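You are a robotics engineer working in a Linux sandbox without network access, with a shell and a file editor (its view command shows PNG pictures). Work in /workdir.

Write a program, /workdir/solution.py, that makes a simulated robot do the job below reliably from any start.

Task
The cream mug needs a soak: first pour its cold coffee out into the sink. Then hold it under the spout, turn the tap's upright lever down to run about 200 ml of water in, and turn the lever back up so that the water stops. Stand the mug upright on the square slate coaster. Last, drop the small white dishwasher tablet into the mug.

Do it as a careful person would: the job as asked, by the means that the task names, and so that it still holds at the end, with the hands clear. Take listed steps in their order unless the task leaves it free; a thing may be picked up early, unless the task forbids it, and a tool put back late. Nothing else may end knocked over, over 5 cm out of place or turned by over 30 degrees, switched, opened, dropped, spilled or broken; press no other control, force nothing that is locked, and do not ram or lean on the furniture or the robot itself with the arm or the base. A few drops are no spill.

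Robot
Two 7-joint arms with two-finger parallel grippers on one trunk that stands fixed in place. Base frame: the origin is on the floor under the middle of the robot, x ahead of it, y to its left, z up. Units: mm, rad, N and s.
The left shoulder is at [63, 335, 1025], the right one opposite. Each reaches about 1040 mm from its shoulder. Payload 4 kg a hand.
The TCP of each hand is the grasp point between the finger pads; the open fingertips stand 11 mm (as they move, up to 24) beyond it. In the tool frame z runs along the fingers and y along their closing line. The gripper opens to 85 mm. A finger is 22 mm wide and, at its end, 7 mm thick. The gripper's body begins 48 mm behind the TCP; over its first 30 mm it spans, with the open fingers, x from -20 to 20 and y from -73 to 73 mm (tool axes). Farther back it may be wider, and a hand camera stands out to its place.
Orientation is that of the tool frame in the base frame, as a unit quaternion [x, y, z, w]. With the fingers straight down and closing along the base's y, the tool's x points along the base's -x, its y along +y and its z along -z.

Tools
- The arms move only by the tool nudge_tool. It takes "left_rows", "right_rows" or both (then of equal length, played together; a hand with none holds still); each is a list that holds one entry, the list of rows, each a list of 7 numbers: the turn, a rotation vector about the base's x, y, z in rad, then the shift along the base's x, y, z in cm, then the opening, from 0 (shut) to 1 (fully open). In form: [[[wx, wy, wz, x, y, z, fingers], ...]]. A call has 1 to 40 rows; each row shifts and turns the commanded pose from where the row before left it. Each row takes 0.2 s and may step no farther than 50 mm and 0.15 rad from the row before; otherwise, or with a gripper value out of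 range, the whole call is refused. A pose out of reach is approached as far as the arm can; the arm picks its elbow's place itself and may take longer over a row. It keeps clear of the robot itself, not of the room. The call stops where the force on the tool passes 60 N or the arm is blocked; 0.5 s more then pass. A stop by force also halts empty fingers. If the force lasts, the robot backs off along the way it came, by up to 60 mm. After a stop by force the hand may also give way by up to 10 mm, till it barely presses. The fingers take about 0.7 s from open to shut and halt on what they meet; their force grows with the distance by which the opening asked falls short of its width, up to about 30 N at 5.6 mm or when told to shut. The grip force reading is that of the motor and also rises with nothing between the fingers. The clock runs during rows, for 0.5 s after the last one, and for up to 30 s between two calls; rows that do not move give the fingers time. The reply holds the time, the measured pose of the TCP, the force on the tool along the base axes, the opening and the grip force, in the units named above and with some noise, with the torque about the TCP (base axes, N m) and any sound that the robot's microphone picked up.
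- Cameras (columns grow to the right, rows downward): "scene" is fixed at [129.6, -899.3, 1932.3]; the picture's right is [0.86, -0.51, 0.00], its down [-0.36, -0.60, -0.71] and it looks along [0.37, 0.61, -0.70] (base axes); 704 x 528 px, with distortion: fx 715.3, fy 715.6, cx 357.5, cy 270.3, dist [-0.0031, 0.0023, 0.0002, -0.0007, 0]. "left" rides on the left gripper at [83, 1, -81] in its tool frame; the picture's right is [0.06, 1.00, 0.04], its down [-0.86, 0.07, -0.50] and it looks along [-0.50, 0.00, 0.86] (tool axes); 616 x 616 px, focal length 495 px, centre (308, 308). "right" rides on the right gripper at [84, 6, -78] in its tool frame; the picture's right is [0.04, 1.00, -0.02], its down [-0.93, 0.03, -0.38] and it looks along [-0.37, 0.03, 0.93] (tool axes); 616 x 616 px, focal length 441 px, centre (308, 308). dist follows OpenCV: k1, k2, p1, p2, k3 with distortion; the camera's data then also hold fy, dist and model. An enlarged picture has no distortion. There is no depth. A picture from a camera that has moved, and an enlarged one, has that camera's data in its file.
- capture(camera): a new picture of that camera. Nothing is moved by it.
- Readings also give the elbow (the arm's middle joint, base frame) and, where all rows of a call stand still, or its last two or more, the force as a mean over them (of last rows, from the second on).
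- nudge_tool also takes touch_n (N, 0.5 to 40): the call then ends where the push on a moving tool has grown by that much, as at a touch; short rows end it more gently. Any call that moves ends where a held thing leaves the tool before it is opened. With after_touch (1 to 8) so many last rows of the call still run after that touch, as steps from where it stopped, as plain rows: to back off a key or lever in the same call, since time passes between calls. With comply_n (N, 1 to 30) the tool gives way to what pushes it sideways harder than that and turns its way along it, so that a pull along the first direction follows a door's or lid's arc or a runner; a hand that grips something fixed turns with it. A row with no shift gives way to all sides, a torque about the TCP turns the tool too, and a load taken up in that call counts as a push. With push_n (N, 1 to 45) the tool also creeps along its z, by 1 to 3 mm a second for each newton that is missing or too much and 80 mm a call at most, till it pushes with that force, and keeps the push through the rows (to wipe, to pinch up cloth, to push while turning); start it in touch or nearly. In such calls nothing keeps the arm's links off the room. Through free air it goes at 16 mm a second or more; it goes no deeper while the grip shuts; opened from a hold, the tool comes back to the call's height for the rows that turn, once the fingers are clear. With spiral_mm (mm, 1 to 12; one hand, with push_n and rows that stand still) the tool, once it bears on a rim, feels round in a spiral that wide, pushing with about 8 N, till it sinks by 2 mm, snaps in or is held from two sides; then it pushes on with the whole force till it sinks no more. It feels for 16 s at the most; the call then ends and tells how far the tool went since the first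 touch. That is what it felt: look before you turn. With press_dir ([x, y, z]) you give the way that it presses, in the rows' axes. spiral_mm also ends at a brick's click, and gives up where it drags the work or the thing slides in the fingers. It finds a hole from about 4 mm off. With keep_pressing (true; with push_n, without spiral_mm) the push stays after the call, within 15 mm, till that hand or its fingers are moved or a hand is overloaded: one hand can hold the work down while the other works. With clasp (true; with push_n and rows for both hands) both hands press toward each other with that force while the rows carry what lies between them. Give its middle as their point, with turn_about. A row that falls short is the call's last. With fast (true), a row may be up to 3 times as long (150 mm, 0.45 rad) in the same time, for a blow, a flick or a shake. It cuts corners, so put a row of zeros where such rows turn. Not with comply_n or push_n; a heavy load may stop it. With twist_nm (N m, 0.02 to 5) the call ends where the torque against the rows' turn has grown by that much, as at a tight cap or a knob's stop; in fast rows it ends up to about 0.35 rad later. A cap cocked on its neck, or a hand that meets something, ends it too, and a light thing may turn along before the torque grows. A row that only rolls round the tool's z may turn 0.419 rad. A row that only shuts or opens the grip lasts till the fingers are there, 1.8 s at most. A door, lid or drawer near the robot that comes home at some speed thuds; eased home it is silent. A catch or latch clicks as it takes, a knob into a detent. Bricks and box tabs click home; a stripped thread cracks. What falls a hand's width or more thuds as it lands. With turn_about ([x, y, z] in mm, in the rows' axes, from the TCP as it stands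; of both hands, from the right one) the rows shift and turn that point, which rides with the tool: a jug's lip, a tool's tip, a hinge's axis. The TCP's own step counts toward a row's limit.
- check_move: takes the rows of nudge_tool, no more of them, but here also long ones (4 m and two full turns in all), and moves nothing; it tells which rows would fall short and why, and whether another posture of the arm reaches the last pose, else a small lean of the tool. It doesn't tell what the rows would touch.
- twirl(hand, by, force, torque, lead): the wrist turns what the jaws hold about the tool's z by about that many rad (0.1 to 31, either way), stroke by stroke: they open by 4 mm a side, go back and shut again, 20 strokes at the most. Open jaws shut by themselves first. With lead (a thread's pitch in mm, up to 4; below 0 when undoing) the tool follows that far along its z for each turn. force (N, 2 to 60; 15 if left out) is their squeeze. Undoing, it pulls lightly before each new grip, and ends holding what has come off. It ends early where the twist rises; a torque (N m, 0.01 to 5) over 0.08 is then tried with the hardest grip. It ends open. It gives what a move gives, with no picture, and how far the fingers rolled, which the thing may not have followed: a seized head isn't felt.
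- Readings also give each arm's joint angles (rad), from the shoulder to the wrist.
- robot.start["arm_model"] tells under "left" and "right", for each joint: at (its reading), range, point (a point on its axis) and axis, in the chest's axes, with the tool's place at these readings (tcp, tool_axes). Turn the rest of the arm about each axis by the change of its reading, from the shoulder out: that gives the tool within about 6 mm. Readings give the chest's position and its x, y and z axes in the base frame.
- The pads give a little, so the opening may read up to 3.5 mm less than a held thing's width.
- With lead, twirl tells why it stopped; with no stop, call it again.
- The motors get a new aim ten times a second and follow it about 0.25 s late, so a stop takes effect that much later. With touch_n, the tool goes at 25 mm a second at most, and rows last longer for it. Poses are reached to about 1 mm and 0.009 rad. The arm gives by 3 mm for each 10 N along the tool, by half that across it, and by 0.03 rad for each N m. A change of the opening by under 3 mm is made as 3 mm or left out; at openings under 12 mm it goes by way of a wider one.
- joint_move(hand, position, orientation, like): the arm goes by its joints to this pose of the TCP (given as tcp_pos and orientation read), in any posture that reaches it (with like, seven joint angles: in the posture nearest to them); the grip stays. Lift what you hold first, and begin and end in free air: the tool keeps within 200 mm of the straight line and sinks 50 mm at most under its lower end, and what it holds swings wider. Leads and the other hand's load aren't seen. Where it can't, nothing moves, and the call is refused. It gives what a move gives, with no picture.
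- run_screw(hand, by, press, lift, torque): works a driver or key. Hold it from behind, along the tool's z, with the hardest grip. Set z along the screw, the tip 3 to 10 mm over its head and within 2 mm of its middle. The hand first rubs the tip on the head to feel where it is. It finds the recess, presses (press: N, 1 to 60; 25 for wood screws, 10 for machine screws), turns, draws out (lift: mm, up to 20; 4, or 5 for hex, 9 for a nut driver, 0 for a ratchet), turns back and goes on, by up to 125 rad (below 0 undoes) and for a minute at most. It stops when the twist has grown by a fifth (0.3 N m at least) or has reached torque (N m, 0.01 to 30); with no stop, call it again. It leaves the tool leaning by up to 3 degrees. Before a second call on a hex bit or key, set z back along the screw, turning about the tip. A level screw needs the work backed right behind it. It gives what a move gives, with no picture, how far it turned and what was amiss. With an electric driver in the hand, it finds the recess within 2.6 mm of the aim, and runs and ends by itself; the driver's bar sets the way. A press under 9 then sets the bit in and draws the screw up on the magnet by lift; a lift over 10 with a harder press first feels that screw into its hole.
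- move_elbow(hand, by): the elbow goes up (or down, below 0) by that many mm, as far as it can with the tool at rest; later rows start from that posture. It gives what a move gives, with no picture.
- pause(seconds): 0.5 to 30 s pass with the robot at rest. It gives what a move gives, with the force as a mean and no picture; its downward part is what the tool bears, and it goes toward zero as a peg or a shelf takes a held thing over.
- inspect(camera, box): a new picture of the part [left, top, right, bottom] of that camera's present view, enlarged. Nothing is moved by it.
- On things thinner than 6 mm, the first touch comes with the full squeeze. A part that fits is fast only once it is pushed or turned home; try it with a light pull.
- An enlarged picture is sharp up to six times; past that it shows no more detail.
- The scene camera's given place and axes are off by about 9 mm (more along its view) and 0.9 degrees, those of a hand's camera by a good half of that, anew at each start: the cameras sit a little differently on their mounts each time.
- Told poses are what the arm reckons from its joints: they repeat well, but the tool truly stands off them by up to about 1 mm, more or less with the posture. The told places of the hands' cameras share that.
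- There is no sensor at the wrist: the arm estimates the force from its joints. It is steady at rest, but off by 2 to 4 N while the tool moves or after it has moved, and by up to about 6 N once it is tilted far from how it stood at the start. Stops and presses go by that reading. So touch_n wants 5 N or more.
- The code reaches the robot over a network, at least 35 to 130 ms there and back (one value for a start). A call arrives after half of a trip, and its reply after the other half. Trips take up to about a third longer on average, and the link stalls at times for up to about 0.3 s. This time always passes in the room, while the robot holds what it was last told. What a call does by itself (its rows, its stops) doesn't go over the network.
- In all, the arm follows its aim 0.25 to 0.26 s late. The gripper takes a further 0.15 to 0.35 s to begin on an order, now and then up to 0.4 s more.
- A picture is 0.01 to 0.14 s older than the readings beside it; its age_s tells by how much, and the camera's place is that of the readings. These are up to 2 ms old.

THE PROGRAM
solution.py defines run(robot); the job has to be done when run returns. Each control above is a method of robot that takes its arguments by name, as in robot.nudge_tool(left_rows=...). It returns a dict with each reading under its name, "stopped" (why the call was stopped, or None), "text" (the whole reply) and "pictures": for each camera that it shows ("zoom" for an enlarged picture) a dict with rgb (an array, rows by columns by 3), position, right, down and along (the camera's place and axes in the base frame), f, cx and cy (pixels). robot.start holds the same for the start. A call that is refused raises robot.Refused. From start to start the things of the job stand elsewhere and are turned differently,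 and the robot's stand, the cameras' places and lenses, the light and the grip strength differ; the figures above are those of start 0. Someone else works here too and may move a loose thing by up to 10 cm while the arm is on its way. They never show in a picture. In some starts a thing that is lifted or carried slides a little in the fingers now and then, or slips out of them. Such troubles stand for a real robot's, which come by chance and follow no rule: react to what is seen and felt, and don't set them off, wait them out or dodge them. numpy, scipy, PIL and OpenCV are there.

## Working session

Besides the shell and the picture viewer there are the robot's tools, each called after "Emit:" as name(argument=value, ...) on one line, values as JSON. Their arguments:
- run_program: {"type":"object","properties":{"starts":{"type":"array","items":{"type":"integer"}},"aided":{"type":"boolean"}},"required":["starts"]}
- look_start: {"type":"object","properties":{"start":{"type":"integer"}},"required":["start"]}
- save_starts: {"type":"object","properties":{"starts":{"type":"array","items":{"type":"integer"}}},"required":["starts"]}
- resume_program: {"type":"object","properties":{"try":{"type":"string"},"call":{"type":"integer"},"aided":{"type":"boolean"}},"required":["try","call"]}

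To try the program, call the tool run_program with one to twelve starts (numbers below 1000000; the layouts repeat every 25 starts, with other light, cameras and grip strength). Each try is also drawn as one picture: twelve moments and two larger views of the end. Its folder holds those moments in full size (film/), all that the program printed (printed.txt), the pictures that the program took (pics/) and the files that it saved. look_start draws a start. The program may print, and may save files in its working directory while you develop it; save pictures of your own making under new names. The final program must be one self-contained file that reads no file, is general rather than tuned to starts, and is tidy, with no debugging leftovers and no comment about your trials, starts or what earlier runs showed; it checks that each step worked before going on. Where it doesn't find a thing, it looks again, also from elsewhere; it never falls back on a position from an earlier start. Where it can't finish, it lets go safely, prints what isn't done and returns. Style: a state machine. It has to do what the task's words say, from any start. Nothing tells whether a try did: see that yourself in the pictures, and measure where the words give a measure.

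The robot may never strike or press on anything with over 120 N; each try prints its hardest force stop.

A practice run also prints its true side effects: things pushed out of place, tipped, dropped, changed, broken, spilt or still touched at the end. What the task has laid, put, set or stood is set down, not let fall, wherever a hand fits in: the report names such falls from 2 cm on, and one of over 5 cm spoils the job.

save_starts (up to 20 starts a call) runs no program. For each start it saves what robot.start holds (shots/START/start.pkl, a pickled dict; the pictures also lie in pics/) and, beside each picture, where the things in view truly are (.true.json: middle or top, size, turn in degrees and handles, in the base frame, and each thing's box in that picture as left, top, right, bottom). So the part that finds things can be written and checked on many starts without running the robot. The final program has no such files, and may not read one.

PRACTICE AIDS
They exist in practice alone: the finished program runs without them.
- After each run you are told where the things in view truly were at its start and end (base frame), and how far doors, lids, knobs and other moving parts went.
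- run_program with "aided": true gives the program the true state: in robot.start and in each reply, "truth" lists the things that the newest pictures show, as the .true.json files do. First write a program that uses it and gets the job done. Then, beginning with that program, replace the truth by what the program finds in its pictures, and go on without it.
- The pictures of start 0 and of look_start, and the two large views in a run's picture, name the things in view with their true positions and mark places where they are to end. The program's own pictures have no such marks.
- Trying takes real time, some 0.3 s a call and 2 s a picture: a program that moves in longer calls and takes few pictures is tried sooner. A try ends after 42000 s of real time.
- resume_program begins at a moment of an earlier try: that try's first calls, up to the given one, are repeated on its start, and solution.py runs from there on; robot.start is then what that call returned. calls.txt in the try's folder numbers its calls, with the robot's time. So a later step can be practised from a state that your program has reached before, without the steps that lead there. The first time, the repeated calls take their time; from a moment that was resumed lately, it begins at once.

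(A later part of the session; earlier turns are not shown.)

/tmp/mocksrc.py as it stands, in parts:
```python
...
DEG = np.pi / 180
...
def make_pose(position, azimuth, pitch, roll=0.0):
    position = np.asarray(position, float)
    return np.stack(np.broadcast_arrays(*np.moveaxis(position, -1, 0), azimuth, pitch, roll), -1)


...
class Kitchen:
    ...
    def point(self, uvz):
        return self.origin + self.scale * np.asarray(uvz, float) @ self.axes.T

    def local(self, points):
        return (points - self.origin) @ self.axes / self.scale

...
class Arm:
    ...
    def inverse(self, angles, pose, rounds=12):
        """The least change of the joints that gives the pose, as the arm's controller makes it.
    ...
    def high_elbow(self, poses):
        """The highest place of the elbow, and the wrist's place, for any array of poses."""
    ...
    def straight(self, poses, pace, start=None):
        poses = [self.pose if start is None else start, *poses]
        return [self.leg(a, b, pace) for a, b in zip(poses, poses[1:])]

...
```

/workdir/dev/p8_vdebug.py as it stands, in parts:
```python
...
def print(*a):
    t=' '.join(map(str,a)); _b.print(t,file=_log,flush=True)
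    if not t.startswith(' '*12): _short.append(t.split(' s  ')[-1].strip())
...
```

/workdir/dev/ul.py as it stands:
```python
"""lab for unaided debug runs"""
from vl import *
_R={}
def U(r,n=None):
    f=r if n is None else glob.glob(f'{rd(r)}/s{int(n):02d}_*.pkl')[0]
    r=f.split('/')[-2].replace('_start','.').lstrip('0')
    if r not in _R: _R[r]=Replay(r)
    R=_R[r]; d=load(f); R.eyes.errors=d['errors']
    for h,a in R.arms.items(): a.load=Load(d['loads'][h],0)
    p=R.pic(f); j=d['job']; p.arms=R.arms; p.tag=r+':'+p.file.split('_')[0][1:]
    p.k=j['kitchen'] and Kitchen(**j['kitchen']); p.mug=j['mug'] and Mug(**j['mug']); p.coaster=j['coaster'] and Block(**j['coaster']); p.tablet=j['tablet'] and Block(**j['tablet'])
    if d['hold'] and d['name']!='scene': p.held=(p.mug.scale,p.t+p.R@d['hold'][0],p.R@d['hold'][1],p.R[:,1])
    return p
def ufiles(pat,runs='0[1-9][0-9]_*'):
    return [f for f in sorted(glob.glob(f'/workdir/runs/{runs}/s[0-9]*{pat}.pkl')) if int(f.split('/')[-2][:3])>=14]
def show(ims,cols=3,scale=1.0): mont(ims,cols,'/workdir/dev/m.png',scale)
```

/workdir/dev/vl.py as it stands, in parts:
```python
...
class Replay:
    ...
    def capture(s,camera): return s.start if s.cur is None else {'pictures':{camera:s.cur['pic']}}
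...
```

Emit:
run_program(starts=[101,108,109,110,111,112])

```text
start 101: the program ran to its end; ended at 372 s after 142 calls; force stops 0; side effects: none; picture: runs/020_start101/film.png
truly, at the start (base frame, mm): mug middle [694.0, -255.0, 936.0], turned -61.0 degrees; sink bowl middle [783.0, 24.0, 737.0], turned -91.0 degrees; slate coaster middle [950.0, -292.0, 893.0], turned -51.0 degrees; dishwasher tablet middle [556.0, -531.0, 898.0], turned -102.0 degrees
truly, at the end (base frame, mm): mug middle [965.0, -302.0, 942.0], turned -31.0 degrees; sink bowl middle [783.0, 24.0, 737.0], turned -91.0 degrees; slate coaster middle [949.0, -292.0, 893.0], turned -51.0 degrees; dishwasher tablet tray middle [551.0, -748.0, 900.0], turned -90.0 degrees
truly, parts that move: tap spout turns from 0 (shut) to 60 (open) degrees: 0 at the start, 0 to 0 on the way, -0 at the end; kettle lid turns from 0 (shut) to 82 (open) degrees: -0 at the start, -0 to -0 on the way, -0 at the end; kettle switch turns from 0 (shut) to 14 (open) degrees: -0 at the start, -0 to -0 on the way, -0 at the end; tap lever turns from 0 (shut) to 40 (open) degrees: 0 at the start, 0 to 15 on the way, 0 at the end
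372s SURVEY; PICK_MUG; CARRY_MUG; POUR; CARRY_MUG; FILL; the mug holds 0 ml; the mug holds 199 ml; CARRY_MUG; SET_DOWN; PICK_MUG; CARRY_MUG; SET_DOWN; CHECK_MUG; PICK_TABLET; DROP_TABLET; CHECK_MUG; The job is done.

start 108: the program ran to its end; ended at 530 s after 131 calls; force stops 0; side effects: mug is still touched; picture: runs/020_start108/film.png
truly, at the start (base frame, mm): mug middle [639.0, -170.0, 942.0], turned 151.0 degrees; sink bowl middle [762.0, 104.0, 740.0], turned -83.0 degrees; slate coaster middle [682.0, -430.0, 898.0], turned 98.0 degrees; dishwasher tablet middle [590.0, -310.0, 903.0], turned 135.0 degrees
truly, at the end (base frame, mm): mug middle [800.0, 95.0, 894.0], turned -68.0 degrees; sink bowl middle [762.0, 104.0, 740.0], turned -83.0 degrees; slate coaster middle [682.0, -430.0, 898.0], turned 98.0 degrees; dishwasher tablet middle [590.0, -310.0, 903.0], turned 135.0 degrees; tap lever middle [997.0, 72.0, 966.0], turned to 0.0 degrees (shut 0.0, open 40.0); plug middle [965.0, 249.0, 911.0], turned -39.0 degrees; tap spout middle [914.0, 122.0, 1163.0], turned to 0.0 degrees (shut 0.0, open 60.0); dishwasher tablet tray middle [626.0, -698.0, 905.0], turned -73.0 degrees
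truly, parts that move: tap spout turns from 0 (shut) to 60 (open) degrees: 0 at the start, 0 to 0 on the way, 0 at the end; tap lever turns from 0 (shut) to 40 (open) degrees: 0 at the start, 0 to 15 on the way, 0 at the end
300s LL; the mug holds 0 ml; the mug holds 206 ml; CARRY_MUG; SET_DOWN; found no clear way to stand the mug down; RECOVER; CARRY_MUG; SET_DOWN; found no clear way to stand the mug down; RECOVER; CARRY_MUG; SET_DOWN; found no clear way to stand the mug down; RECOVER; CARRY_MUG; SET_DOWN; found no clear way to stand the mug down; RECOVER; CARRY_MUG; SET_DOWN; found no clear way to stand the mug down; RECOVER; CARRY_MUG; SET_DOWN; found no clear way to stand the mug down; RECOVER; CARRY_MUG; SET_DOWN; found no clear way to stand the mug down; RECOVER; CARRY_MUG; SET_DOWN; found no clear way to stand the mug down; RECOVER; CARRY_MUG; SET_DOWN; found no clear way to stand the mug down; RECOVER; CARRY_MUG; SET_DOWN; found no clear way to stand the mug down; RECOVER; CARRY_MUG; SET_DOWN; found no clear way to stand the mug down; RECOVER; CARRY_MUG; SET_DOWN; found no clear way to stand the mug down; RECOVER; CARRY_MUG; SET_DOWN; found no clear way to stand the mug down; found no clear way to stand the mug down; Not done: standing the mug on the coaster; dropping the tablet in; clearing the hands

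start 109: the program ran to its end; ended at 335 s after 150 calls; force stops 0; side effects: none; picture: runs/020_start109/film.png
truly, at the start (base frame, mm): mug middle [682.0, 22.0, 972.0], turned -33.0 degrees; sink bowl middle [555.0, 571.0, 763.0], turned -47.0 degrees; slate coaster middle [775.0, 186.0, 927.0], turned -166.0 degrees; dishwasher tablet middle [885.0, -60.0, 932.0], turned -163.0 degrees; tap spout middle [671.0, 679.0, 1201.0], turned to 0.0 degrees (shut 0.0, open 60.0)
truly, at the end (base frame, mm): mug middle [795.0, 186.0, 978.0], turned -3.0 degrees; sink bowl middle [555.0, 571.0, 763.0], turned -47.0 degrees; slate coaster middle [775.0, 186.0, 927.0], turned -166.0 degrees; dishwasher tablet middle [774.0, 185.0, 945.0], turned 87.0 degrees; soap pump middle [340.0, 959.0, 1110.0], slid to -0.0 (shut 0.0, open 14.0)
truly, parts that move: tap spout turns from 0 (shut) to 60 (open) degrees: 0 at the start, 0 to 0 on the way, -0 at the end; soap pump slides from 0 (shut) to 14 (open) mm: -0 at the start, -0 to -0 on the way, -0 at the end; dishwasher program dial turns from 0 (shut) to 240 (open) degrees: 0 at the start, 0 to 0 on the way, 0 at the end; kettle switch turns from 0 (shut) to 14 (open) degrees: -0 at the start, -0 to -0 on the way, -0 at the end; tap lever turns from 0 (shut) to 40 (open) degrees: 0 at the start, 0 to 14.6 on the way, 0 at the end; kettle lid turns from 0 (shut) to 82 (open) degrees: -0 at the start, -0 to -0 on the way, -0 at the end
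334s SURVEY; PICK_MUG; CARRY_MUG; POUR; CARRY_MUG; SET_DOWN; FILL_STANDING; the hands can't reach spout and lever at once, so the mug stands under the spout; the mug holds 153 ml; FILL_STANDING; the hands can't reach spout and lever at once, so the mug stands under the spout; the mug holds 197 ml; PICK_MUG; CARRY_MUG; SET_DOWN; CHECK_MUG; PICK_TABLET; DROP_TABLET; CHECK_MUG; The job is done.

start 110: the program ran to its end; ended at 433 s after 184 calls; force stops 0; side effects: none; picture: runs/020_start110/film.png
truly, at the start (base frame, mm): mug middle [658.0, -394.0, 973.0], turned -150.0 degrees; sink bowl middle [750.0, 2.0, 763.0], turned -92.0 degrees; slate coaster middle [853.0, -361.0, 928.0], turned -89.0 degrees; dishwasher tablet middle [444.0, -362.0, 933.0], turned -54.0 degrees; dishwasher tablet tray middle [489.0, -794.0, 935.0], turned -93.0 degrees; tap spout middle [909.0, -2.0, 1202.0], turned to 0.0 degrees (shut 0.0, open 60.0)
truly, at the end (base frame, mm): mug middle [868.0, -368.0, 979.0], turned -29.0 degrees; sink bowl middle [750.0, 2.0, 763.0], turned -92.0 degrees; slate coaster middle [853.0, -361.0, 928.0], turned -89.0 degrees; dishwasher tablet tray middle [489.0, -794.0, 935.0], turned -93.0 degrees
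truly, parts that move: tap spout turns from 0 (shut) to 60 (open) degrees: 0 at the start, 0 to 0 on the way, 0 at the end; tap lever turns from 0 (shut) to 40 (open) degrees: 0 at the start, 0 to 13.9 on the way, 0.1 at the end
433s SURVEY; PICK_MUG; CARRY_MUG; POUR; CARRY_MUG; SET_DOWN; PICK_MUG; CARRY_MUG; FILL; the mug holds 0 ml; the mug holds 205 ml; CARRY_MUG; SET_DOWN; PICK_MUG; CARRY_MUG; SET_DOWN; CHECK_MUG; PICK_TABLET; the fingers shut to 0 mm, which is not the tablet's width; RECOVER; CHECK_MUG; PICK_TABLET; the tablet is not where it was seen before; PICK_TABLET; DROP_TABLET; CHECK_MUG; The job is done.

start 111: the program ran to its end; ended at 420 s after 166 calls; force stops 0; side effects: none; picture: runs/020_start111/film.png
truly, at the start (base frame, mm): mug middle [702.0, 341.0, 977.0], turned 95.0 degrees; sink bowl middle [484.0, 584.0, 765.0], turned -41.0 degrees; slate coaster middle [838.0, 506.0, 931.0], turned -99.0 degrees; dishwasher tablet middle [617.0, 172.0, 936.0], turned 76.0 degrees; tap spout middle [589.0, 704.0, 1208.0], turned to 0.0 degrees (shut 0.0, open 60.0)
truly, at the end (base frame, mm): mug middle [851.0, 521.0, 983.0], turned 45.0 degrees; sink bowl middle [484.0, 584.0, 765.0], turned -41.0 degrees; slate coaster middle [838.0, 506.0, 931.0], turned -99.0 degrees; soap pump middle [199.0, 996.0, 1117.0], slid to -0.0 (shut 0.0, open 14.0); soap bottle middle [197.0, 1014.0, 1011.0], turned 7.0 degrees
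truly, parts that move: tap spout turns from 0 (shut) to 60 (open) degrees: 0 at the start, 0 to 0 on the way, 0 at the end; soap pump slides from 0 (shut) to 14 (open) mm: -0 at the start, -0 to -0 on the way, -0 at the end; tap lever turns from 0 (shut) to 40 (open) degrees: 0 at the start, 0 to 14.9 on the way, 0 at the end
420s SURVEY; PICK_MUG; CARRY_MUG; POUR; the left arm stopped: stopped in row 33 (left hand): the arm was blocked (upper arm on something outside); the commanded pose is now the measured one; RECOVER; CARRY_MUG; POUR; CARRY_MUG; SET_DOWN; FILL_STANDING; the hands can't reach spout and lever at once, so the mug stands under the spout; the mug holds 154 ml; FILL_STANDING; the hands can't reach spout and lever at once, so the mug stands under the spout; the mug holds 200 ml; PICK_MUG; CARRY_MUG; SET_DOWN; CHECK_MUG; PICK_TABLET; DROP_TABLET; CHECK_MUG; The job is done.

start 112: the program ran to its end; ended at 326 s after 151 calls; force stops 0; side effects: none; picture: runs/020_start112/film.png
truly, at the start (base frame, mm): mug middle [518.0, -649.0, 978.0], turned -76.0 degrees; sink bowl middle [662.0, -419.0, 768.0], turned -128.0 degrees; slate coaster middle [410.0, -850.0, 933.0], turned -52.0 degrees; dishwasher tablet middle [339.0, -483.0, 938.0], turned -108.0 degrees
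truly, at the end (base frame, mm): mug middle [421.0, -865.0, 984.0], turned -57.0 degrees; sink bowl middle [662.0, -419.0, 768.0], turned -128.0 degrees; slate coaster middle [410.0, -850.0, 933.0], turned -52.0 degrees; dishwasher tablet middle [416.0, -849.0, 951.0], turned -137.0 degrees; dishwasher tablet tray middle [-30.0, -903.0, 940.0], turned -112.0 degrees
truly, parts that move: tap spout turns from 0 (shut) to 60 (open) degrees: 0 at the start, 0 to 0 on the way, 0 at the end; tap lever turns from 0 (shut) to 40 (open) degrees: 0 at the start, 0 to 15.1 on the way, 0 at the end; kettle lid turns from 0 (shut) to 82 (open) degrees: -0 at the start, -0 to -0 on the way, -0 at the end; kettle switch turns from 0 (shut) to 14 (open) degrees: -0 at the start, -0 to -0 on the way, -0 at the end
326s SURVEY; PICK_MUG; CARRY_MUG; POUR; CARRY_MUG; SET_DOWN; FILL_STANDING; the hands can't reach spout and lever at once, so the mug stands under the spout; the mug holds 163 ml; FILL_STANDING; the hands can't reach spout and lever at once, so the mug stands under the spout; the mug holds 188 ml; PICK_MUG; CARRY_MUG; SET_DOWN; CHECK_MUG; PICK_TABLET; DROP_TABLET; CHECK_MUG; The job is done.
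```

```bash
cd /workdir/runs; grep -v "snap\|inside" 020_start108/log.txt | sed -n 8,52p | cut -c1-200; echo; grep -v "snap\|inside" 020_start111/log.txt | sed -n 8,30p | cut -c1-220;  echo; grep -v "inside" 020_start110/log.txt | sed -n '/PICK_TABLET/,$p' | head -40| cut -c1-200
```

```text
            to a viewpoint: right #0/20 at [-305. -362.  327.] az 2 pitch 50 err 0.9 q [-0.1 -0.2 -0.1  1.7 -0.1  0.9  0.1]
            to a viewpoint: right #0/20 at [-263. -471.  325.] az -32 pitch 40 err 1.1 q [-0.3 -0.1 -0.4  1.7  0.6  0.8 -0.8]
               . mug False [(71, 0.82, array([-139., -273.,   -0.])), (-13, 0.43, array([  23.,   -2., -170.]))]
               . tablet False [(67, 0.83, array([-220., -399.,   15.])), (13, 0.51, array([ 100., -543.,   26.])), (9, 0.68, array([-216., -403.,   26.])), (-2, 0.45, array([ 119., -541.,   16.]))]
               . coaster False [(48, 0.99, array([-141., -531.,    6.])), (17, 0.95, array([ 130., -580.,    6.])), (17, 0.95, array([ 130., -580.,    6.]))]
  66.1 s  PICK_MUG
            to the mug: left #0/12 at [-192. -148.  187.] az -67 pitch 30 err 0.5 q [ 0.4  0.4  0.1  1.8 -1.5  0.6  1.9]
               . mug True [(26, 0.81, array([-140., -274.,   -1.])), (-17, 0.21, array([-137., -297.,   -0.]))]
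               . mug True [(24, 0.79, array([-140., -273.,   -1.])), (-18, 0.2, array([-111., -301.,    0.]))]
 102.9 s  CARRY_MUG
 102.9 s  SET_DOWN
               . coaster True [(0, 0.0, array([-118., -502.,    6.])), (0, 0.0, array([-122., -539.,    6.])), (0, 0.0, array([-122., -535.,    6.]))]
               . coaster False [(3, 0.72, array([ 110., -719.,    6.])), (2, 0.37, array([ 111., -748.,    6.])), (1, 0.35, array([ 134., -738.,    6.]))]
               . tablet True []
               . tablet False [(4, 0.48, array([  97., -540.,   26.])), (2, 0.43, array([ 245., -341.,   16.])), (0, 0.39, array([ 105., -549.,   16.])), (-1, 0.39, array([ 247., -344.,   26.]))]
            to stand the mug down: left #0/25 at [-203. -271.  109.] az 3 pitch 31 err 0.8 q [ 1.6  1.5  2.   1.1 -1.1  1.2 -0.7]
               . coaster True [(11, 0.98, array([-144., -526.,    6.])), (-2, 0.45, array([-167., -524.,    6.])), (-2, 0.43, array([-173., -520.,    6.]))]
               . tablet True []
               . tablet False [(4, 0.49, array([  97., -540.,   26.])), (3, 0.45, array([ 134., -541.,   16.])), (1, 0.42, array([ 133., -538.,   26.])), (0, 0.4, array([ 105., -549.,   16.]))]
            !! 129.5 nudge_tool stopped in row 9 (left hand): the force on the tool changed by as much as was asked; the commanded pose now lies on the row's line, as far along as the tool got
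               . mug True [(22, 0.76, array([-187., -270.,   -2.])), (-14, 0.26, array([-149., -263.,    1.]))]
 132.5 s  PICK_MUG
            to the mug: left #0/12 at [-146. -129.  157.] az -107 pitch 20 err 1.4 q [ 0.1  0.9  0.   1.  -1.3  1.5  2. ]
               . mug True [(31, 0.87, array([-187., -269.,   -1.])), (-18, 0.21, array([-199., -289.,   -0.]))]
               . mug True [(30, 0.86, array([-187., -269.,   -1.])), (-20, 0.18, array([-214., -301.,   -0.]))]
 171.1 s  CARRY_MUG
 171.1 s  POUR
            over the bowl: left #2/40 at [-50. -41.  64.] az -59 pitch 20 err 1.3 q [ 0.1  0.8  0.1  1.7 -2.   0.9  2.5]
 196.8 s  CARRY_MUG
 196.8 s  FILL
            under the spout: left #0/29 at [33.  4. 12.] az -23 pitch 20 err 1.5 q [ 0.8  1.1  0.9  1.8 -2.8  0.8  2.2]
          the mug holds 0 ml
            to the lever: right #0/10 at [  97. -156.  189.] az 34 pitch 0 err 0.3 q [-0.3  1.3 -1.3  1.3  0.6 -0.3  0.6]
            swing t 245.1 aim 11.0 angle 9.4 F [ 8.6  0.4 -0.7] w 11.5
            swing t 246.0 aim 16.6 angle 15.2 F [11.   0.6 -0.1] w 11.5
            swing t 253.7 aim -0.3 angle 3.1 F [-23.3  -8.7  -0.3] w 11.1
            swing t 254.5 aim -3.3 angle 0.4 F [-23.9  -9.8   0.1] w 11.1
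            swing t 255.3 aim -5.6 angle -0.8 F [-36.2 -12.2  -0.6] w 11.1
            swing t 256.1 aim -2.7 angle -0.6 F [-16.4  -6.8  -0.7] w 11.1
            flow 91 swept 2.209
          the mug holds 206 ml
               . lever turn -0.1
 261.1 s  CARRY_MUG
 261.1 s  SET_DOWN
               . coaster True [(14, 0.99, array([-144., -526.,    6.])), (0, 0.56, array([-123., -526.,    6.])), (-3, 0.46, array([-159., -526.,    6.]))]

            to a viewpoint: right #0/20 at [-265. -355.  324.] az -5 pitch 50 err 1.0 q [ 0.5  0.5 -0.5  0.7  0.3  1.2 -0.1]
            to a viewpoint: right #0/20 at [-238. -534.  329.] az -19 pitch 40 err 1.2 q [ 0.3  0.6 -0.4  0.7  0.3  1.  -0.1]
               . mug False [(122, 0.91, array([ -49., -326.,    1.])), (0, 0.0, array([-318., -900.,    0.]))]
               . tablet False [(63, 0.88, array([-216., -359.,   16.])), (36, 0.68, array([-220., -361.,   26.])), (6, 0.55, array([-184., -732.,   16.])), (3, 0.53, array([-217., -366.,   36.]))]
               . coaster False [(43, 1.0, array([ 170., -308.,    6.])), (43, 1.0, array([ 170., -308.,    6.])), (12, 0.84, array([ 227., -544.,    6.]))]
  59.8 s  PICK_MUG
            to the mug: left #0/12 at [-155. -327.  204.] az 1 pitch 45 err 0.8 q [-2.  -1.  -1.4  1.2 -0.6  1.3 -0.6]
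               . mug True [(29, 0.87, array([ -49., -327.,    0.])), (-12, 0.28, array([ -23., -319.,    0.]))]
               . mug True [(21, 0.81, array([ -50., -327.,    1.])), (-11, 0.13, array([ -83., -318.,    0.]))]
  93.5 s  CARRY_MUG
  93.5 s  POUR
            over the bowl: left #0/40 at [-10. -41.  65.] az -68 pitch 45 err 1.1 q [-1.7  0.8 -1.4  1.9  0.4  0.5  0.7]
            !! 123.4 nudge_tool the left upper arm leant on something, up to 64 N
            !! 123.4 nudge_tool hardest press of base, trunk or arm so far: 62 N
            !! 123.4 nudge_tool stops so far: 1
            !! 123.4 nudge_tool stopped in row 33 (left hand): the arm was blocked (upper arm on something outside); the commanded pose is now the measured one
          the left arm stopped: stopped in row 33 (left hand): the arm was blocked (upper arm on something outside); the commanded pose is now the measured one
 123.4 s  RECOVER
 129.8 s  CARRY_MUG
 129.8 s  POUR
            over the bowl: left #9/40 at [-10. -39.  65.] az -68 pitch 44 err 1.1 q [-0.9  0.3 -0.   2.  -1.1  0.9  2. ]
 165.9 s  CARRY_MUG
 165.9 s  SET_DOWN

 365.9 s  PICK_TABLET
            to the tablet: right #0/9 at [-291. -364.  174.] az 36 pitch 90 err 0.3 q [-0.1  0.2 -0.   1.5  0.   1.5  0.7]
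               . snap 55 right pick_tablet
               . tablet True [(15, 0.76, array([-292., -363.,   16.])), (6, 0.54, array([-286., -363.,   26.])), (2, 0.45, array([-284., -356.,   36.]))]
               . snap 56 right pick_tablet
               . tablet True [(10, 0.65, array([-292., -362.,   16.])), (7, 0.58, array([-284., -361.,   26.])), (1, 0.41, array([-289., -361.,   36.]))]
          the fingers shut to 0 mm, which is not the tablet's width
 378.8 s  RECOVER
 387.2 s  CHECK_MUG
            to a viewpoint: right #0/20 at [  44. -358.  202.] az -1 pitch 50 err 0.5 q [-0.1  0.5 -0.2  1.1  0.1  0.8 -0.1]
               . snap 57 right check_mug-look_at
               . mug True [(24, 0.86, array([ 110., -352.,    6.])), (-4, 0.38, array([  98., -342.,    6.]))]
 391.4 s  PICK_TABLET
            to the tablet: right #0/9 at [-292. -363.  175.] az 37 pitch 90 err 0.9 q [-0.4  0.2 -0.4  1.5  0.1  1.5  0.6]
               . snap 58 right pick_tablet
               . tablet True []
               . tablet False [(16, 0.79, array([-284., -277.,   16.])), (5, 0.51, array([-273., -277.,   36.])), (3, 0.48, array([-280., -284.,   26.]))]
          the tablet is not where it was seen before
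 395.1 s  PICK_TABLET
            to the tablet: right #0/10 at [-284. -277.  174.] az 37 pitch 90 err 0.8 q [-0.2  0.2 -0.4  1.4  0.1  1.5  0.4]
               . snap 59 right pick_tablet
               . tablet True [(16, 0.79, array([-285., -277.,   16.])), (5, 0.53, array([-278., -277.,   26.])), (0, 0.39, array([-278., -269.,   36.]))]
               . snap 60 right pick_tablet
               . tablet True [(12, 0.7, array([-284., -277.,   16.])), (6, 0.54, array([-276., -276.,   26.])), (2, 0.44, array([-284., -274.,   36.]))]
 408.1 s  DROP_TABLET
            over the mug: right #0/10 at [  99. -353.  143.] az -1 pitch 55 err 1.4 q [-0.1  0.8 -0.2  0.8  0.2  1.  -0.1]
               . snap 61 right drop_tablet-see_mug
               . snap 62 scene drop_tablet-see_mug
               . mug True [(22, 0.71, array([ 110., -353.,    6.])), (-15, 0.26, array([ 100., -329.,    6.]))]
 425.4 s  CHECK_MUG
            to a viewpoint: right #0/20 at [  44. -358.  202.] az -1 pitch 50 err 0.4 q [-0.2  0.5 -0.2  1.1  0.2  0.8 -0.1]
               . snap 63 right check_mug-look_at
               . mug True [(24, 0.87, array([ 110., -353.,    6.])), (-5, 0.37, array([  97., -341.,    6.]))]
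The job is done.
               . kitchen [747.6   1.  926.3] -1.141110539702862 1.016793389116289
```

```bash
cd /workdir/dev; sed -n 1,47p p2_arm.py; sed -n 96,130p p2_arm.py; sed -n 146,175p p2_arm.py; sed -n 197,313p p2_arm.py
```

```text
# ------------------------------------------------------------------------------------ the arms

def hand_balls(opening):
    """Balls (x, y, z, radius) in the tool frame that cover the hand, but for its fingertips."""
    half = opening / 2
    paired = [(0, half + 7, -12, 12), (0, half + 20, -36, 15), (0, 57, -66, 16), (0, 50, -86, 16),
              (0, 26, -78, 23), (62, 32, -150, 22)]
    single = [(0, 0, -70, 24), (0, 0, -120, 39), (0, 0, -155, 40), (0, 0, -190, 40), (0, 0, -228, 40),
              (0, 0, -266, 46), (-39, 0, -97, 18), (-39, 0, -111, 18), (83, 0, -97, 23), (55, 0, -112, 13),
              (62, 0, -150, 22)]
    return np.array(paired + [(x, -y, z, r) for x, y, z, r in paired] + single, float)


def placed(pose, balls):
    """Balls of the tool frame, taken to the base frame for any array of poses."""
    centres = from_tool(pose, balls[:, :3])
    return np.concatenate([centres, np.broadcast_to(balls[:, 3:], centres.shape[:-1] + (1,))], -1)


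@dataclass
class Load:
    balls: np.ndarray   # in the tool frame
    mass: float         # kg, at the most


NO_LOAD = Load(np.zeros((0, 4)), 0.0)


class Link:
    """The connection to the robot; keeps the newest readings."""

    def __init__(self, robot):
        self.robot = robot
        self.readings = dict(robot.start)

    def call(self, control, **arguments):
        try:
            reply = getattr(self.robot, control)(**arguments)
        except self.robot.Refused as refusal:
            raise Setback(f"{control} was refused: {refusal}") from refusal
        self.readings.update(reply)
        return reply

    @property
    def clock(self):
        return self.readings["time_s"]

    def forward(self, angles):
        """TCP, tool axes, and each joint's point and axis."""
        turn, shift, points, axes = np.eye(3), np.zeros(3), [], []
        for point, axis, change in zip(self.joint_points, self.joint_axes, angles - self.model_angles):
            points.append(turn @ point + shift)
            axes.append(turn @ axis)
            turn = turn @ rotation(axis * change)
            shift = points[-1] - turn @ point
        return turn @ self.model_tcp + shift, turn @ self.model_tool, np.array(points), np.array(axes)

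    def inverse(self, angles, pose, rounds=12):
        """The least change of the joints that gives the pose, as the arm's controller makes it.

        Returns the angles, the elbow's place and the remaining error.
        """
        wanted = tool_axes(pose)
        for _ in range(rounds):
            tcp, tool, points, axes = self.forward(angles)
            error = np.append(pose[:3] - tcp, 300 * turn_between(tool, wanted))
            if norm(error) < 0.3:
                break
            jacobian = np.vstack([np.cross(axes, tcp - points).T, 300 * axes.T])
            step = jacobian.T @ np.linalg.solve(jacobian @ jacobian.T + 40 * np.eye(6), error)
            angles = np.clip(angles + step * min(1, 0.3 / np.abs(step).max()), self.low + 0.03, self.high - 0.03)
        return angles, points[3], norm(error)

    def high_elbow(self, poses):
        """The highest place of the elbow, and the wrist's place, for any array of poses."""
        wrist = poses[..., :3] - self.HAND * tool_axes(poses)[..., 2]
        span = norm(wrist - self.shoulder)[..., None]
        along = (wrist - self.shoulder) / span
        out = np.clip((self.UPPER ** 2 - self.FORE ** 2 + span ** 2) / (2 * span), -self.UPPER, self.UPPER)
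        rise = np.sqrt(self.UPPER ** 2 - out ** 2) * unit(UP - along * along[..., 2:])
        return self.shoulder + out * along + rise, wrist

    def easy_posture(self, pose):
        """Joint angles for the pose with the elbow high and the wrist unwound."""
        elbow, wrist = self.high_elbow(pose)
        bearing = self.bearing(wrist)
        leans = [np.arctan2(v @ heading(bearing), v[2])
                 for v in (elbow - self.shoulder, wrist - elbow, pose[:3] - wrist)]
        swing = bearing * np.sign(self.joint_axes[0, 2])
        seed = np.array([swing, leans[0], 0, leans[1] - leans[0], 0, wrap(leans[2] - leans[1]), 0])
        return self.inverse(seed, pose, 40)[0]

    def straight_wrist_pose(self, bearing, pitch, lean):
        """A pose with the hand in line with the forearm: there the wrist unwinds without tilting the hand."""
        pose = make_pose(self.shoulder + self.UPPER * (np.sin(lean) * heading(bearing) + np.cos(lean) * UP), bearing, pitch)
        return moved(pose, back=-self.FORE - self.HAND)

    def balls(self, poses, elbows, opening, load):
        """Balls that cover the arm, its hand and its load."""
        wrist = poses[..., :3] - self.HAND * tool_axes(poses)[..., 2]
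        limbs = [(wrist + share * (elbows - wrist), radius)
                 for share, radius in ((0, 58), (0.2, 48), (0.4, 44), (0.6, 46), (0.8, 52), (1, 66))]
        limbs += [(elbows + share * (self.shoulder - elbows), 56) for share in (0.2, 0.4, 0.6, 0.8)]
        limbs = np.stack([np.concatenate([c, np.full(c.shape[:-1] + (1,), r)], -1) for c, r in limbs], -2)
        return np.concatenate([placed(poses, np.vstack([hand_balls(opening), load.balls])), limbs], -2)

    def present_balls(self):
        return self.balls(self.pose, self.reading("elbow"), self.opening, self.load)

    def planned_balls(self, poses, opening=FULL_OPENING, load=NO_LOAD):
        return self.balls(poses, self.high_elbow(poses)[0], opening, load)

    def between(self, start, end, swing, shares):
        """Poses part way along the straight line, or with swing along a curve that circles the shoulder."""
        ends = np.array([start, end])
        ends[:, 3] = self.bearing(ends) + wrap(ends[:, 3] - self.bearing(ends))
        poses = ends[0] + shares[:, None] * (ends[1] - ends[0])
        if swing:
            radius = np.interp(shares, (0, 1), norm(ends[:, :2] - self.shoulder[:2]))
            bearing = np.interp(shares, (0, 1), self.bearing(ends))
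            poses[:, :2] = (self.shoulder + radius[:, None] * heading(bearing))[:, :2]
        return poses

    def leg(self, start, end, pace, swing=False):
        """The rows of one move, eased in and out."""
        probe = self.between(start, end, swing, np.linspace(0, 1, 11))
        axes = tool_axes(probe)
        rows = 10 * max(norm(np.diff(probe[:, :3], axis=0)).max() / pace[0],
                        norm(turn_between(axes[:-1], axes[1:])).max() / pace[1])
        count = int(np.ceil(rows)) + (2 if rows > 0.7 else 1)
        speed = np.minimum(np.minimum(np.arange(1, count + 1), np.arange(count, 0, -1)), 3)
        return self.between(start, end, swing, np.cumsum(speed) / speed.sum())

    def straight(self, poses, pace, start=None):
        poses = [self.pose if start is None else start, *poses]
        return [self.leg(a, b, pace) for a, b in zip(poses, poses[1:])]

    def rehearse(self, poses, reserve=0.0):
        """The elbow's place and the largest joint step for each of the poses, or None if the arm can't follow.

        The reserve is the angle that the rolling joints are to keep from their stops.
        """
        angles, course = self.reading("joint angles"), []
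        most = np.maximum(np.abs(angles) + 0.08, self.high[0] - reserve)
        for pose in poses:
            after, elbow, error = self.inverse(angles, pose)
            step, angles = np.abs(after - angles).max(), after
            if error > 2.5 or step > 0.7 or np.any(np.abs(angles) > most):
                return None
            course.append([*elbow, step])
        return np.array(course)

    def gaps(self, poses, obstacles, elbows):
        return obstacles.gap(self.balls(poses, elbows, max(self.opening, self.grip * FULL_OPENING), self.load))

    def is_clear(self, poses, obstacles, elbows=None, open_end=False):
        """For any array of paths: whether they keep off all things, as far as their ends allow."""
        high, wrist = self.high_elbow(poses)
        gap = self.gaps(poses, obstacles, high if elbows is None else elbows)
        way = np.cumsum(norm(np.diff(poses[..., :3], axis=-2, prepend=poses[..., :1, :3])), -1)
        wanted = np.minimum(obstacles.margin, gap[..., :1] + way / 10)
        if not open_end:
            wanted = np.minimum(wanted, gap[..., -1:] + (way[..., -1:] - way) / 10)
        overload = self.overload(poses, self.load.mass)
        return np.all((gap + 3 > wanted) & (norm(wrist - self.shoulder) < self.UPPER + self.FORE + 2)
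                      & (overload < 25 + np.maximum(overload[..., :1] - way, 0)), -1)

    def exits(self, pose, obstacles):
        """A spread of places in free air from which a straight line leads to the pose."""
        turn, rise, length = combinations(np.arange(0, 360, 40) * DEG, np.array([-10, 0, 20, 45, 65, 85]) * DEG,
                                          (70, 150, 250, 360))
        shifts = length[:, None] * (heading(pose[3] + np.pi + turn) * np.cos(rise)[:, None] + UP * np.sin(rise)[:, None])
        lines = pose + np.linspace(0, 1, 8)[:, None] ** 1.5 * np.pad(shifts, ((0, 0), (0, 3)))[:, None]
        ends = lines[self.is_clear(lines, obstacles, open_end=True), -1]
        ends = ends[np.isfinite(self.strain(ends, obstacles, load=self.load))]
        return np.vstack([pose, np.random.default_rng(0).permutation(ends)[:18]])

    def detours(self, goal, obstacles, pace, thorough):
        """Paths to try: straight, then up and over, or if thorough by way of any exits from both ends."""
        start = self.pose
        vias = []
        if thorough:
            pairs = sorted(itertools.product(self.exits(start, obstacles), self.exits(goal, obstacles)),
                           key=lambda pair: norm(np.diff([start, *pair, goal], axis=0)[:, :3]).sum())
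            vias = [(*pair, swing) for pair in pairs for swing in (False, True)]
            middles = np.array([self.between(*via, np.linspace(0, 1, 9)) for via in vias])
            vias = [via for via, clear in zip(vias, self.is_clear(middles, obstacles)) if clear]
            vias = vias[:10] + vias[10::len(vias) // 30 + 1]
        else:
            yield self.straight([goal], pace)
            for lift, tuck in ((0, 0), (0, 50), (50, 30), (0, 130), (110, 80), (60, 220), (190, 150), (190, 320)):
                height = max(start[2], goal[2]) + lift
                ends = [moved(p, UP * (height - p[2]) - tuck * heading(self.bearing(p))
                              * np.clip(norm(p[:2] - self.shoulder[:2]) / 400 - 1.1, 0, 1)) for p in (start, goal)]
                vias += [(*ends, False), (*ends, True)]
        for out, back, swing in vias:
            yield [self.leg(a, b, pace, round_about)
                   for a, b, round_about in ((start, out, False), (out, back, swing), (back, goal, False))
                   if norm(a - b) > 1e-3]

    def route(self, goal, obstacles, then=(), pace=BRISK, thorough=False, reserve=0.05):
        """A clear path to the goal, from which the arm can go straight on through `then`; or None."""
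        for path in self.detours(goal, obstacles, pace, thorough):
            poses = np.vstack([self.pose, *path])
            if not self.is_clear(poses, obstacles):
                continue
            onward = np.vstack([goal, *self.straight(then, self.BRISK, goal)])
            course = self.rehearse(np.vstack([poses, onward]), reserve)
            if course is None or not self.is_clear(poses, obstacles, course[:len(poses), :3]):
                continue
            limbs = self.balls(onward, course[len(poses):, :3], FULL_OPENING, self.load)[:, -10:]
            path = self.slowed(path, poses, course[:len(poses)], obstacles)
            if obstacles.gap(limbs).min() > 3 and self.rehearse(np.vstack([*path, onward]), reserve) is not None:
                return path
        return None

    def slowed(self, path, poses, course, obstacles):
        """The path with more rows where it passes near things or a joint turns fast: the arm strays less then."""
        steps = np.diff(poses, axis=0)
        steps[:, 3] = wrap(steps[:, 3])
        room = ndimage.minimum_filter1d(self.gaps(poses, obstacles, course[:, :3]), 3)[1:]
        spin = ndimage.maximum_filter1d(course[:, 3], 3)[1:]
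        parts = np.ceil(np.maximum(norm(steps[:, :3]) / np.maximum(0.4 * room, 15), spin / 0.16)).clip(1).astype(int)
        rows = [pose + np.outer(np.arange(1, n + 1) / n, step) for pose, step, n in zip(poses, steps, parts)]
        ends = np.cumsum([len(leg) for leg in path])
        return [np.vstack(rows[end - len(leg):end]) for leg, end in zip(path, ends)]

    # Execution
```

```bash
cd /workdir; grep -B4 -A1 " 123.4 s" runs/020_start111/calls.txt; cp solution.py /tmp/sol_keep.py; cat > solution.py <<'E'
import numpy as np
np.set_printoptions(precision=3,suppress=True,linewidth=200)
def run(robot):
    r=robot.start
    for k in ('tcp_pos','orientation','joint angles','elbow','wrist_force'): print(k,r['left_'+k])
    robot.capture(camera='scene')
E
```

```text
40 99.9 s move_elbow
41 105.8 s nudge_tool
42 112.6 s nudge_tool
43 115.6 s nudge_tool
44 123.4 s nudge_tool
45 129.8 s nudge_tool
```

Emit:
resume_program(try="020_start111", call=44)

```text
start 111: the program ran to its end; ended at 124 s after 1 calls; force stops 0; side effects: mug tipped; mug is still touched; picture: runs/021_start111/film.png
truly, at the start (base frame, mm): mug middle [702.0, 341.0, 977.0], turned 95.0 degrees; sink bowl middle [484.0, 584.0, 765.0], turned -41.0 degrees; slate coaster middle [838.0, 506.0, 931.0], turned -99.0 degrees; dishwasher tablet middle [617.0, 172.0, 936.0], turned 76.0 degrees; tap spout middle [589.0, 704.0, 1208.0], turned to 0.0 degrees (shut 0.0, open 60.0)
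truly, at the end (base frame, mm): mug middle [531.0, 537.0, 1001.0], turned -74.0 degrees; sink bowl middle [484.0, 584.0, 765.0], turned -41.0 degrees; slate coaster middle [838.0, 506.0, 931.0], turned -99.0 degrees; dishwasher tablet middle [617.0, 172.0, 936.0], turned 76.0 degrees; tap lever middle [687.0, 724.0, 1002.0], turned to 0.0 degrees (shut 0.0, open 40.0); tap spout middle [589.0, 704.0, 1208.0], turned to 0.0 degrees (shut 0.0, open 60.0); plug middle [536.0, 841.0, 944.0], turned 8.0 degrees
truly, parts that move: tap spout turns from 0 (shut) to 60 (open) degrees: 0 at the start, 0 to 0 on the way, 0 at the end; soap pump slides from 0 (shut) to 14 (open) mm: -0 at the start, -0 to -0 on the way, -0 at the end; dishwasher power button slides from 0 (shut) to 2 (open) mm: -0 at the start, -0 to -0 on the way, -0 at the end; dishwasher program dial turns from 0 (shut) to 240 (open) degrees: 0 at the start, 0 to 0 on the way, 0 at the end; tap lever turns from 0 (shut) to 40 (open) degrees: 0 at the start, 0 to 0 on the way, 0 at the end
tcp_pos [507.3, 550.1, 994.0]
orientation [-0.244, 0.742, -0.377, 0.498]
joint angles [-1.881, 1.587, -1.679, 2.133, 1.297, 0.332, 2.409]
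elbow [-80.1, 726.8, 1025.0]
wrist_force [-1.2, -0.2, -6.1]
```

```bash
cd /workdir/dev; sed -n 1,35p p4_plan.py; sed -n 69,235p p4_plan.py
```

```text
# ------------------------------------------------------------------------------------ planning

STAND_OFF = 70.0        # from a grip back to the pose of the last look
LIFT = 38.0
LEVER_OPENING = 32.0
LEVER_ANGLE = 22 * DEG
LEVER_PUSH = -9 * DEG   # the aim that presses the lever home, since the arm gives


class Contents(Enum):
    """What is in the mug; the value is the most that the mug then weighs, in kg."""
    SLOPS = 0.63    # the coffee, or too much water
    NOTHING = 0.53
    WATER = 0.73


def rim_offset(azimuth, pitch):
    """From the TCP to the middle of the held mug's rim. Flat grips go deeper; steep ones would meet the rim."""
    depth = np.interp(pitch / DEG, (10, 20, 30), (42, 37, 28))
    return 3 * heading(azimuth) + np.multiply.outer(depth, UP)


def mug_grip(mug, foot, azimuth, pitch):
    """The pose that holds the mug by its body when its foot is at the given place."""
    return make_pose(foot + mug.rim - mug.foot - rim_offset(azimuth, pitch), azimuth, pitch)


def mug_load(mug, contents, pitch, handle):
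    """The held mug; handle is its azimuth from the hand's."""
    grip = mug_grip(mug, np.zeros(3), 0.0, pitch)
    ring = (mug.radius - 8) * heading(np.arange(8) * np.pi / 4)
    centres = np.vstack([ring + 8 * UP, ring + mug.rim - mug.foot - 8 * UP, mug.handle_points(handle)])
    return Load(np.column_stack([(centres - grip[:3]) @ tool_axes(grip), np.full(len(centres), 9.0)]), contents.value)


def tap_setups(holder, turner, mug, pitch, obstacles, grips, grip_costs):
    """(cost, pose that holds the mug under the spout, the other hand's grip on the lever), best first."""
    kitchen = obstacles.kitchen
    outlet = kitchen.point(Kitchen.OUTLET)
    turn, height, short = combinations(np.arange(-60, 61, 10) * DEG, (0, -25, -45), (0, 8, 15, 21))
    azimuth = holder.bearing(outlet) + turn
    feet = outlet + UP * (kitchen.top + height - outlet[2])[:, None] - short[:, None] * heading(azimuth)
    holds = mug_grip(mug, feet, azimuth, pitch)
    load = mug_load(mug, Contents.WATER, pitch, 0.0)
    hold_costs = holder.strain(holds, obstacles, load=load) + ((short - 4) / 18) ** 2 - height / 400
    keep = [i for i, in best(hold_costs, 40)]
    if not keep or not len(grips):
        return []
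    holding = holder.planned_balls(holds[keep], load=load)[:, None]
    gap = np.min([ball_gap(holding, turner.planned_balls(poses, LEVER_OPENING)[None]) for poses in (
        grips, lever_pose(kitchen, grips, LEVER_ANGLE, LEVER_ANGLE), moved(grips, back=STAND_OFF))], 0)
    costs = np.where(gap > 15, hold_costs[keep, None] + grip_costs + 3 * np.exp(-np.maximum(gap, 0) / 20), np.inf)
    return [(costs[i, j], holds[keep[i]], grips[j]) for i, j in best(costs, 200)]


def pours(arm, mug, pitch, handle, obstacles):
    """(cost, pose with the mug upright over the bowl, pose with it tipped out), best first."""
    kitchen = obstacles.kitchen
    u, v, z, turn = combinations((-90, -50, -10), (-40, 10), (65, 85, 110), np.arange(-45, 46, 15) * DEG)
    places = kitchen.point(np.column_stack([u, v, z]))
    upright = make_pose(places, arm.bearing(places) + turn, pitch)
    load = mug_load(mug, Contents.SLOPS, pitch, handle)
    # Rolling alone can't tip a mug that is held steeply, so the hand flattens as it rolls.
    flat = np.interp(pitch / DEG, (0, 15, 30, 45, 60, 75), (0, 15, 15, 8, -3, -16)) * DEG
    full = np.arccos(max((np.cos(114 * DEG) - np.sin(pitch) * np.sin(flat)) / (np.cos(pitch) * np.cos(flat)), -0.9))
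    tipped = [make_pose(places, upright[:, 3], flat, roll) for roll in (full, -full)]
    costs = np.array([np.max([arm.strain(upright + share * (end - upright), obstacles, load=load)
                              for share in (0, 0.35, 0.7, 1)], 0) + z / 200 + np.abs(u + 40) / 400
                      + 0.2 * (end[:, 5] * np.sin(handle) < 0) for end in tipped])
    return [(costs[i, j], upright[j], tipped[i][j]) for i, j in best(costs, 40)]


class MugPlan:
    """The cheapest chain of grips that takes the mug over the bowl, under the spout and to the coaster.

    A grip is a hand, a pitch and the handle's direction in the hand. Where no one grip serves,
    the mug is stood on a free spot and taken anew. Only where the two hands can't reach spout
    and lever at once does it stand in the bowl to be filled.
    """
    PITCHES = {10 * DEG: 0.25, 20 * DEG: 0.0, 30 * DEG: 0.05, 45 * DEG: 0.15, 60 * DEG: 0.15, 75 * DEG: 0.15,
               90 * DEG: 0.15}
    TURNS = np.arange(36) * 10 * DEG
    HERE, COASTER, BOWL, FIRST_FREE = range(4)
    PICK_COST, BOWL_COST = 1.5, 20.0

    def __init__(self, arms, mug, coaster, obstacles):
        self.arms, self.mug = arms, mug
        self.grips = list(itertools.product(HANDS, self.PITCHES))
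        kitchen = obstacles.kitchen
        bowl = kitchen.point((Kitchen.OUTLET[0] + 5, 0, -Kitchen.BOWL_DEPTH))
        self.spots = np.array([mug.foot, coaster.top, bowl, *self.free_spots(mug, coaster, obstacles)])
        handles = self.spots[:, None, None] + mug.handle_points(self.TURNS)
        room = obstacles.gap(np.concatenate([handles, np.full(handles.shape[:-1] + (1,), 7.0)], -1))
        room = np.minimum(room, np.minimum(np.roll(room, 1, 1), np.roll(room, -1, 1)))
        # Tables run over grip, spot, the handle's azimuth there, and its direction in the hand.
        self.take = {contents: self.grip_costs(obstacles, contents) for contents in (Contents.SLOPS, Contents.WATER)}
        self.take[Contents.NOTHING] = self.take[Contents.SLOPS]
        self.put = {contents: take + np.where(room > 6, 0, np.inf)[None, :, :, None]
                    for contents, take in self.take.items()}

        levers = {hand: lever_grips(arms[hand], obstacles) for hand in HANDS}
        self.levers, self.setups = levers, {}
        pour, fill = np.full((2, len(self.grips), 1), np.inf)
        for g, (hand, pitch) in enumerate(self.grips):
            if pitch < 35 * DEG:
                other = HANDS[1 - HANDS.index(hand)]
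                self.setups[g] = tap_setups(arms[hand], arms[other], mug, pitch, obstacles, *levers[other])
                fill[g] = min((way[0] for way in self.setups[g]), default=np.inf)
            if pitch < 65 * DEG:
                pour[g] = min((way[0] for way in pours(arms[hand], mug, pitch, 0.0, obstacles)), default=np.inf)

        self.direct, self.held, self.standing = {}, {}, {}
        self.solve(Contents.WATER, np.full((len(self.grips), len(self.TURNS)), np.inf), {self.COASTER: 0.0})
        from_bowl = self.standing_costs(Contents.WATER, self.held[Contents.WATER])[self.BOWL]
        self.solve(Contents.NOTHING, fill + self.held[Contents.WATER], {self.BOWL: self.BOWL_COST + from_bowl})
        self.solve(Contents.SLOPS, pour + self.held[Contents.NOTHING], {})

    @staticmethod
    def free_spots(mug, coaster, obstacles):
        u, v = combinations((-245, -185, -125, -65, -5), (-470, -400, -330, -270, 270, 340))
        spots = obstacles.kitchen.point(np.column_stack([u, v, 0 * u]))
        gaps = [norm(spots[:, :2] - top[:2]) - radius for top, radius in obstacles.posts + coaster.posts()]
        return spots[np.min(gaps, 0) > mug.radius + 30]

    def grip_costs(self, obstacles, contents):
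        count = len(self.TURNS)
        hand_turn = (np.arange(count)[:, None] - np.arange(count)) % count
        tips = [(0, y, z, 10) for y in (-47, 47) for z in (-8, 4)]
        table = []
        for hand, pitch in self.grips:
            arm = self.arms[hand]
            poses = mug_grip(self.mug, self.spots[:, None], self.TURNS, pitch)
            reach = np.maximum(arm.strain(poses, obstacles, load=replace(NO_LOAD, mass=contents.value), braced=True),
                               arm.strain(moved(poses, LIFT / 2 * UP, back=STAND_OFF), obstacles))
            grip = mug_grip(self.mug, np.zeros(3), 0.0, pitch)
            hand_way = np.vstack([placed(moved(grip, back=back), np.vstack([hand_balls(FULL_OPENING), tips]))
                                  for back in (0, 20, 40)])
            handles = self.mug.handle_points(self.TURNS)
            gap = ball_gap(np.concatenate([handles, np.full(handles.shape[:-1] + (1,), 7.0)], -1), hand_way)
            in_hand = np.where(gap > 5, 0.6 * np.exp(-np.maximum(gap, 0) / 8), np.inf)
            table.append(reach[:, hand_turn] + in_hand + self.PITCHES[pitch])
        return np.array(table) / 2

    def standing_costs(self, contents, held):
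        return (self.take[contents] + held[:, None, None, :]).min((0, 3)) + self.PICK_COST

    def solve(self, contents, direct, ends):
        """Costs to go with these contents, from those of acting at once and of the spots that end the stage."""
        standing = np.full((len(self.spots), len(self.TURNS)), np.inf)
        for spot, cost in ends.items():
            standing[spot] = cost
        for _ in range(4):
            held = np.minimum(direct, (self.put[contents] + standing[None, :, :, None]).min((1, 2)))
            standing[self.FIRST_FREE:] = self.standing_costs(contents, held)[self.FIRST_FREE:]
        self.direct[contents], self.held[contents], self.standing[contents] = direct, held, standing

    def picks(self, contents, shunned):
        """(grip, handle's direction in the hand, hand's azimuth) for taking the mug where it is, best first."""
        handle = int(np.argmin(np.abs(wrap(self.TURNS - self.mug.handle))))
        costs = self.take[contents][:, self.HERE, handle] + self.held[contents]
        costs[shunned] += 3 * self.PICK_COST
        return [(g, turn, self.TURNS[handle] - self.TURNS[turn]) for g, turn in best(costs, 12)]

    def can_act(self, contents, grip, turn):
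        """Whether to pour or fill with this grip, rather than change it."""
        direct = self.direct[contents][grip, turn]
        return np.isfinite(direct) and direct <= self.held[contents][grip, turn] + 0.5

    def puts(self, contents, grip, turn, leeway):
        """(spot, hand's azimuth) for standing the held mug down: the best way, and those that cost little more."""
        costs = self.put[contents][grip, :, :, turn] + self.standing[contents]
        costs[costs > costs.min() + leeway] = np.inf
        return [(spot, self.TURNS[handle] - self.TURNS[turn]) for spot, handle in best(costs, 25)]

    def refuges(self, grip, turn):
        """The same for any free spot, whatever is to follow."""
        costs = self.put[Contents.WATER][grip, self.FIRST_FREE:, :, turn]
        return [(spot + self.FIRST_FREE, self.TURNS[handle] - self.TURNS[turn]) for spot, handle in best(costs, 25)]


def tablet_grips(tablet):
    """Poses that pinch the tablet with the fingertips just off the worktop, and the widths that they meet."""
    quarter, pitch = combinations(range(4), np.array([90, 75, 60, 45, 32]) * DEG)
    azimuth = tablet.yaw + quarter * np.pi / 2
    lowest = 23.5 * np.sin(pitch) + 10 * np.cos(pitch)
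    ahead = 13 * np.cos(pitch) - 4 * np.sin(2 * pitch)
    places = tablet.top + UP * (lowest + 3.5 - tablet.size[2])[:, None] - ahead[:, None] * heading(azimuth)
    return make_pose(places, azimuth, pitch), np.where(quarter % 2, tablet.size[0], tablet.size[1])


def views(arm, camera, target, distance, pitch, obstacles, azimuth=None):
    """(cost, pose) from which the hand's camera looks at the target about as asked, best first."""
    turn, tilt, stretch = combinations(np.arange(-75, 76, 15) * DEG, np.arange(10, 71, 10) * DEG, (0.85, 1, 1.2, 1.5))
    poses = make_pose(np.zeros((len(turn), 3)), arm.bearing(target) + turn, tilt)
    sight = camera.position + (distance * stretch)[:, None] * camera.axes[:, 2]
    poses[:, :3] = target - (tool_axes(poses) @ sight[..., None])[..., 0]
    costs = arm.strain(poses, obstacles) + 2 * (tilt - pitch) ** 2 + 4 * np.log(stretch) ** 2
    costs += 0 if azimuth is None else 0.6 * wrap(poses[:, 3] - azimuth) ** 2
    roomy = (obstacles.gap(arm.planned_balls(poses)) > 45) & (poses[:, 2] > obstacles.kitchen.top + 150)
    return [(costs[i], poses[i]) for i, in best(np.where(roomy, costs, np.inf), 10)]
```

```bash
cd /workdir; cp /tmp/sol_keep.py solution.py; ls runs/021_start111/pics; cd dev; cat > a4.py <<'E'
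from ul import *
p=U('20.111',15); a=p.arms['left']; k=p.k
q=np.array([-1.7,0.8,-1.4,1.9,0.4,0.5,0.7])
pose=make_pose(k.point((-10,-41,65)),k.yaw-68*DEG,45*DEG)
q,e,err=a.inverse(q,pose,40); print(q.round(2).tolist(),e,err,a.high_elbow(pose)[0])
a.link.readings['left_joint angles']=q
for roll in (2.1,-2.1):
    t=make_pose(pose[:3],pose[3],8*DEG,roll); ps=np.vstack(a.straight([t],(10,0.075),pose)); qq=q
    for i,x in enumerate(ps):
        qq,e,err=a.inverse(qq,x)
        if i%6==0 or i==len(ps)-1: print(i,qq.round(2).tolist(),k.local(e))
print(k.local(np.array([-80.1,726.8,1025])))
E
python3 a4.py
```

```text
062_scene.json
062_scene.png
[-1.72, 0.81, -1.4, 1.93, 0.37, 0.5, 0.67] [   5.9  625.  1320. ] 0.0002927261343675179 [ 150.6  438.4 1421. ]
0 [-1.72, 0.82, -1.4, 1.93, 0.39, 0.49, 0.69] [-272.   378.5  379.1]
6 [-1.79, 0.97, -1.5, 2.0, 0.58, 0.41, 0.98] [-263.8  421.9  331.2]
12 [-1.83, 1.13, -1.56, 2.05, 0.8, 0.35, 1.28] [-257.   458.5  273.3]
18 [-1.86, 1.31, -1.6, 2.1, 1.02, 0.31, 1.59] [-252.7  485.2  207.9]
24 [-1.88, 1.5, -1.64, 2.13, 1.23, 0.3, 1.93] [-251.6  501.   132.2]
30 [-1.88, 1.7, -1.7, 2.15, 1.37, 0.33, 2.32] [-254.6  501.7   50.1]
31 [-1.88, 1.71, -1.7, 2.15, 1.37, 0.33, 2.34] [-255.   501.2   44.7]
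0 [-1.72, 0.81, -1.4, 1.93, 0.37, 0.49, 0.66] [-272.9  376.9  381. ]
6 [-1.77, 0.87, -1.38, 2.0, 0.2, 0.36, 0.49] [-276.1  398.4  364.5]
12 [-1.82, 0.97, -1.38, 2.06, 0.03, 0.26, 0.33] [-273.   426.8  332.6]
18 [-1.85, 1.1, -1.4, 2.1, -0.14, 0.18, 0.18] [-266.8  457.5  285.2]
24 [-1.88, 1.26, -1.42, 2.13, -0.3, 0.12, 0.04] [-261.2  484.4  224.1]
30 [-1.89, 1.43, -1.44, 2.15, -0.44, 0.1, -0.1] [-259.   501.3  158.9]
31 [-1.9, 1.44, -1.44, 2.15, -0.45, 0.1, -0.1] [-259.   502.   154.9]
[-252.7  503.4   95.7]
```

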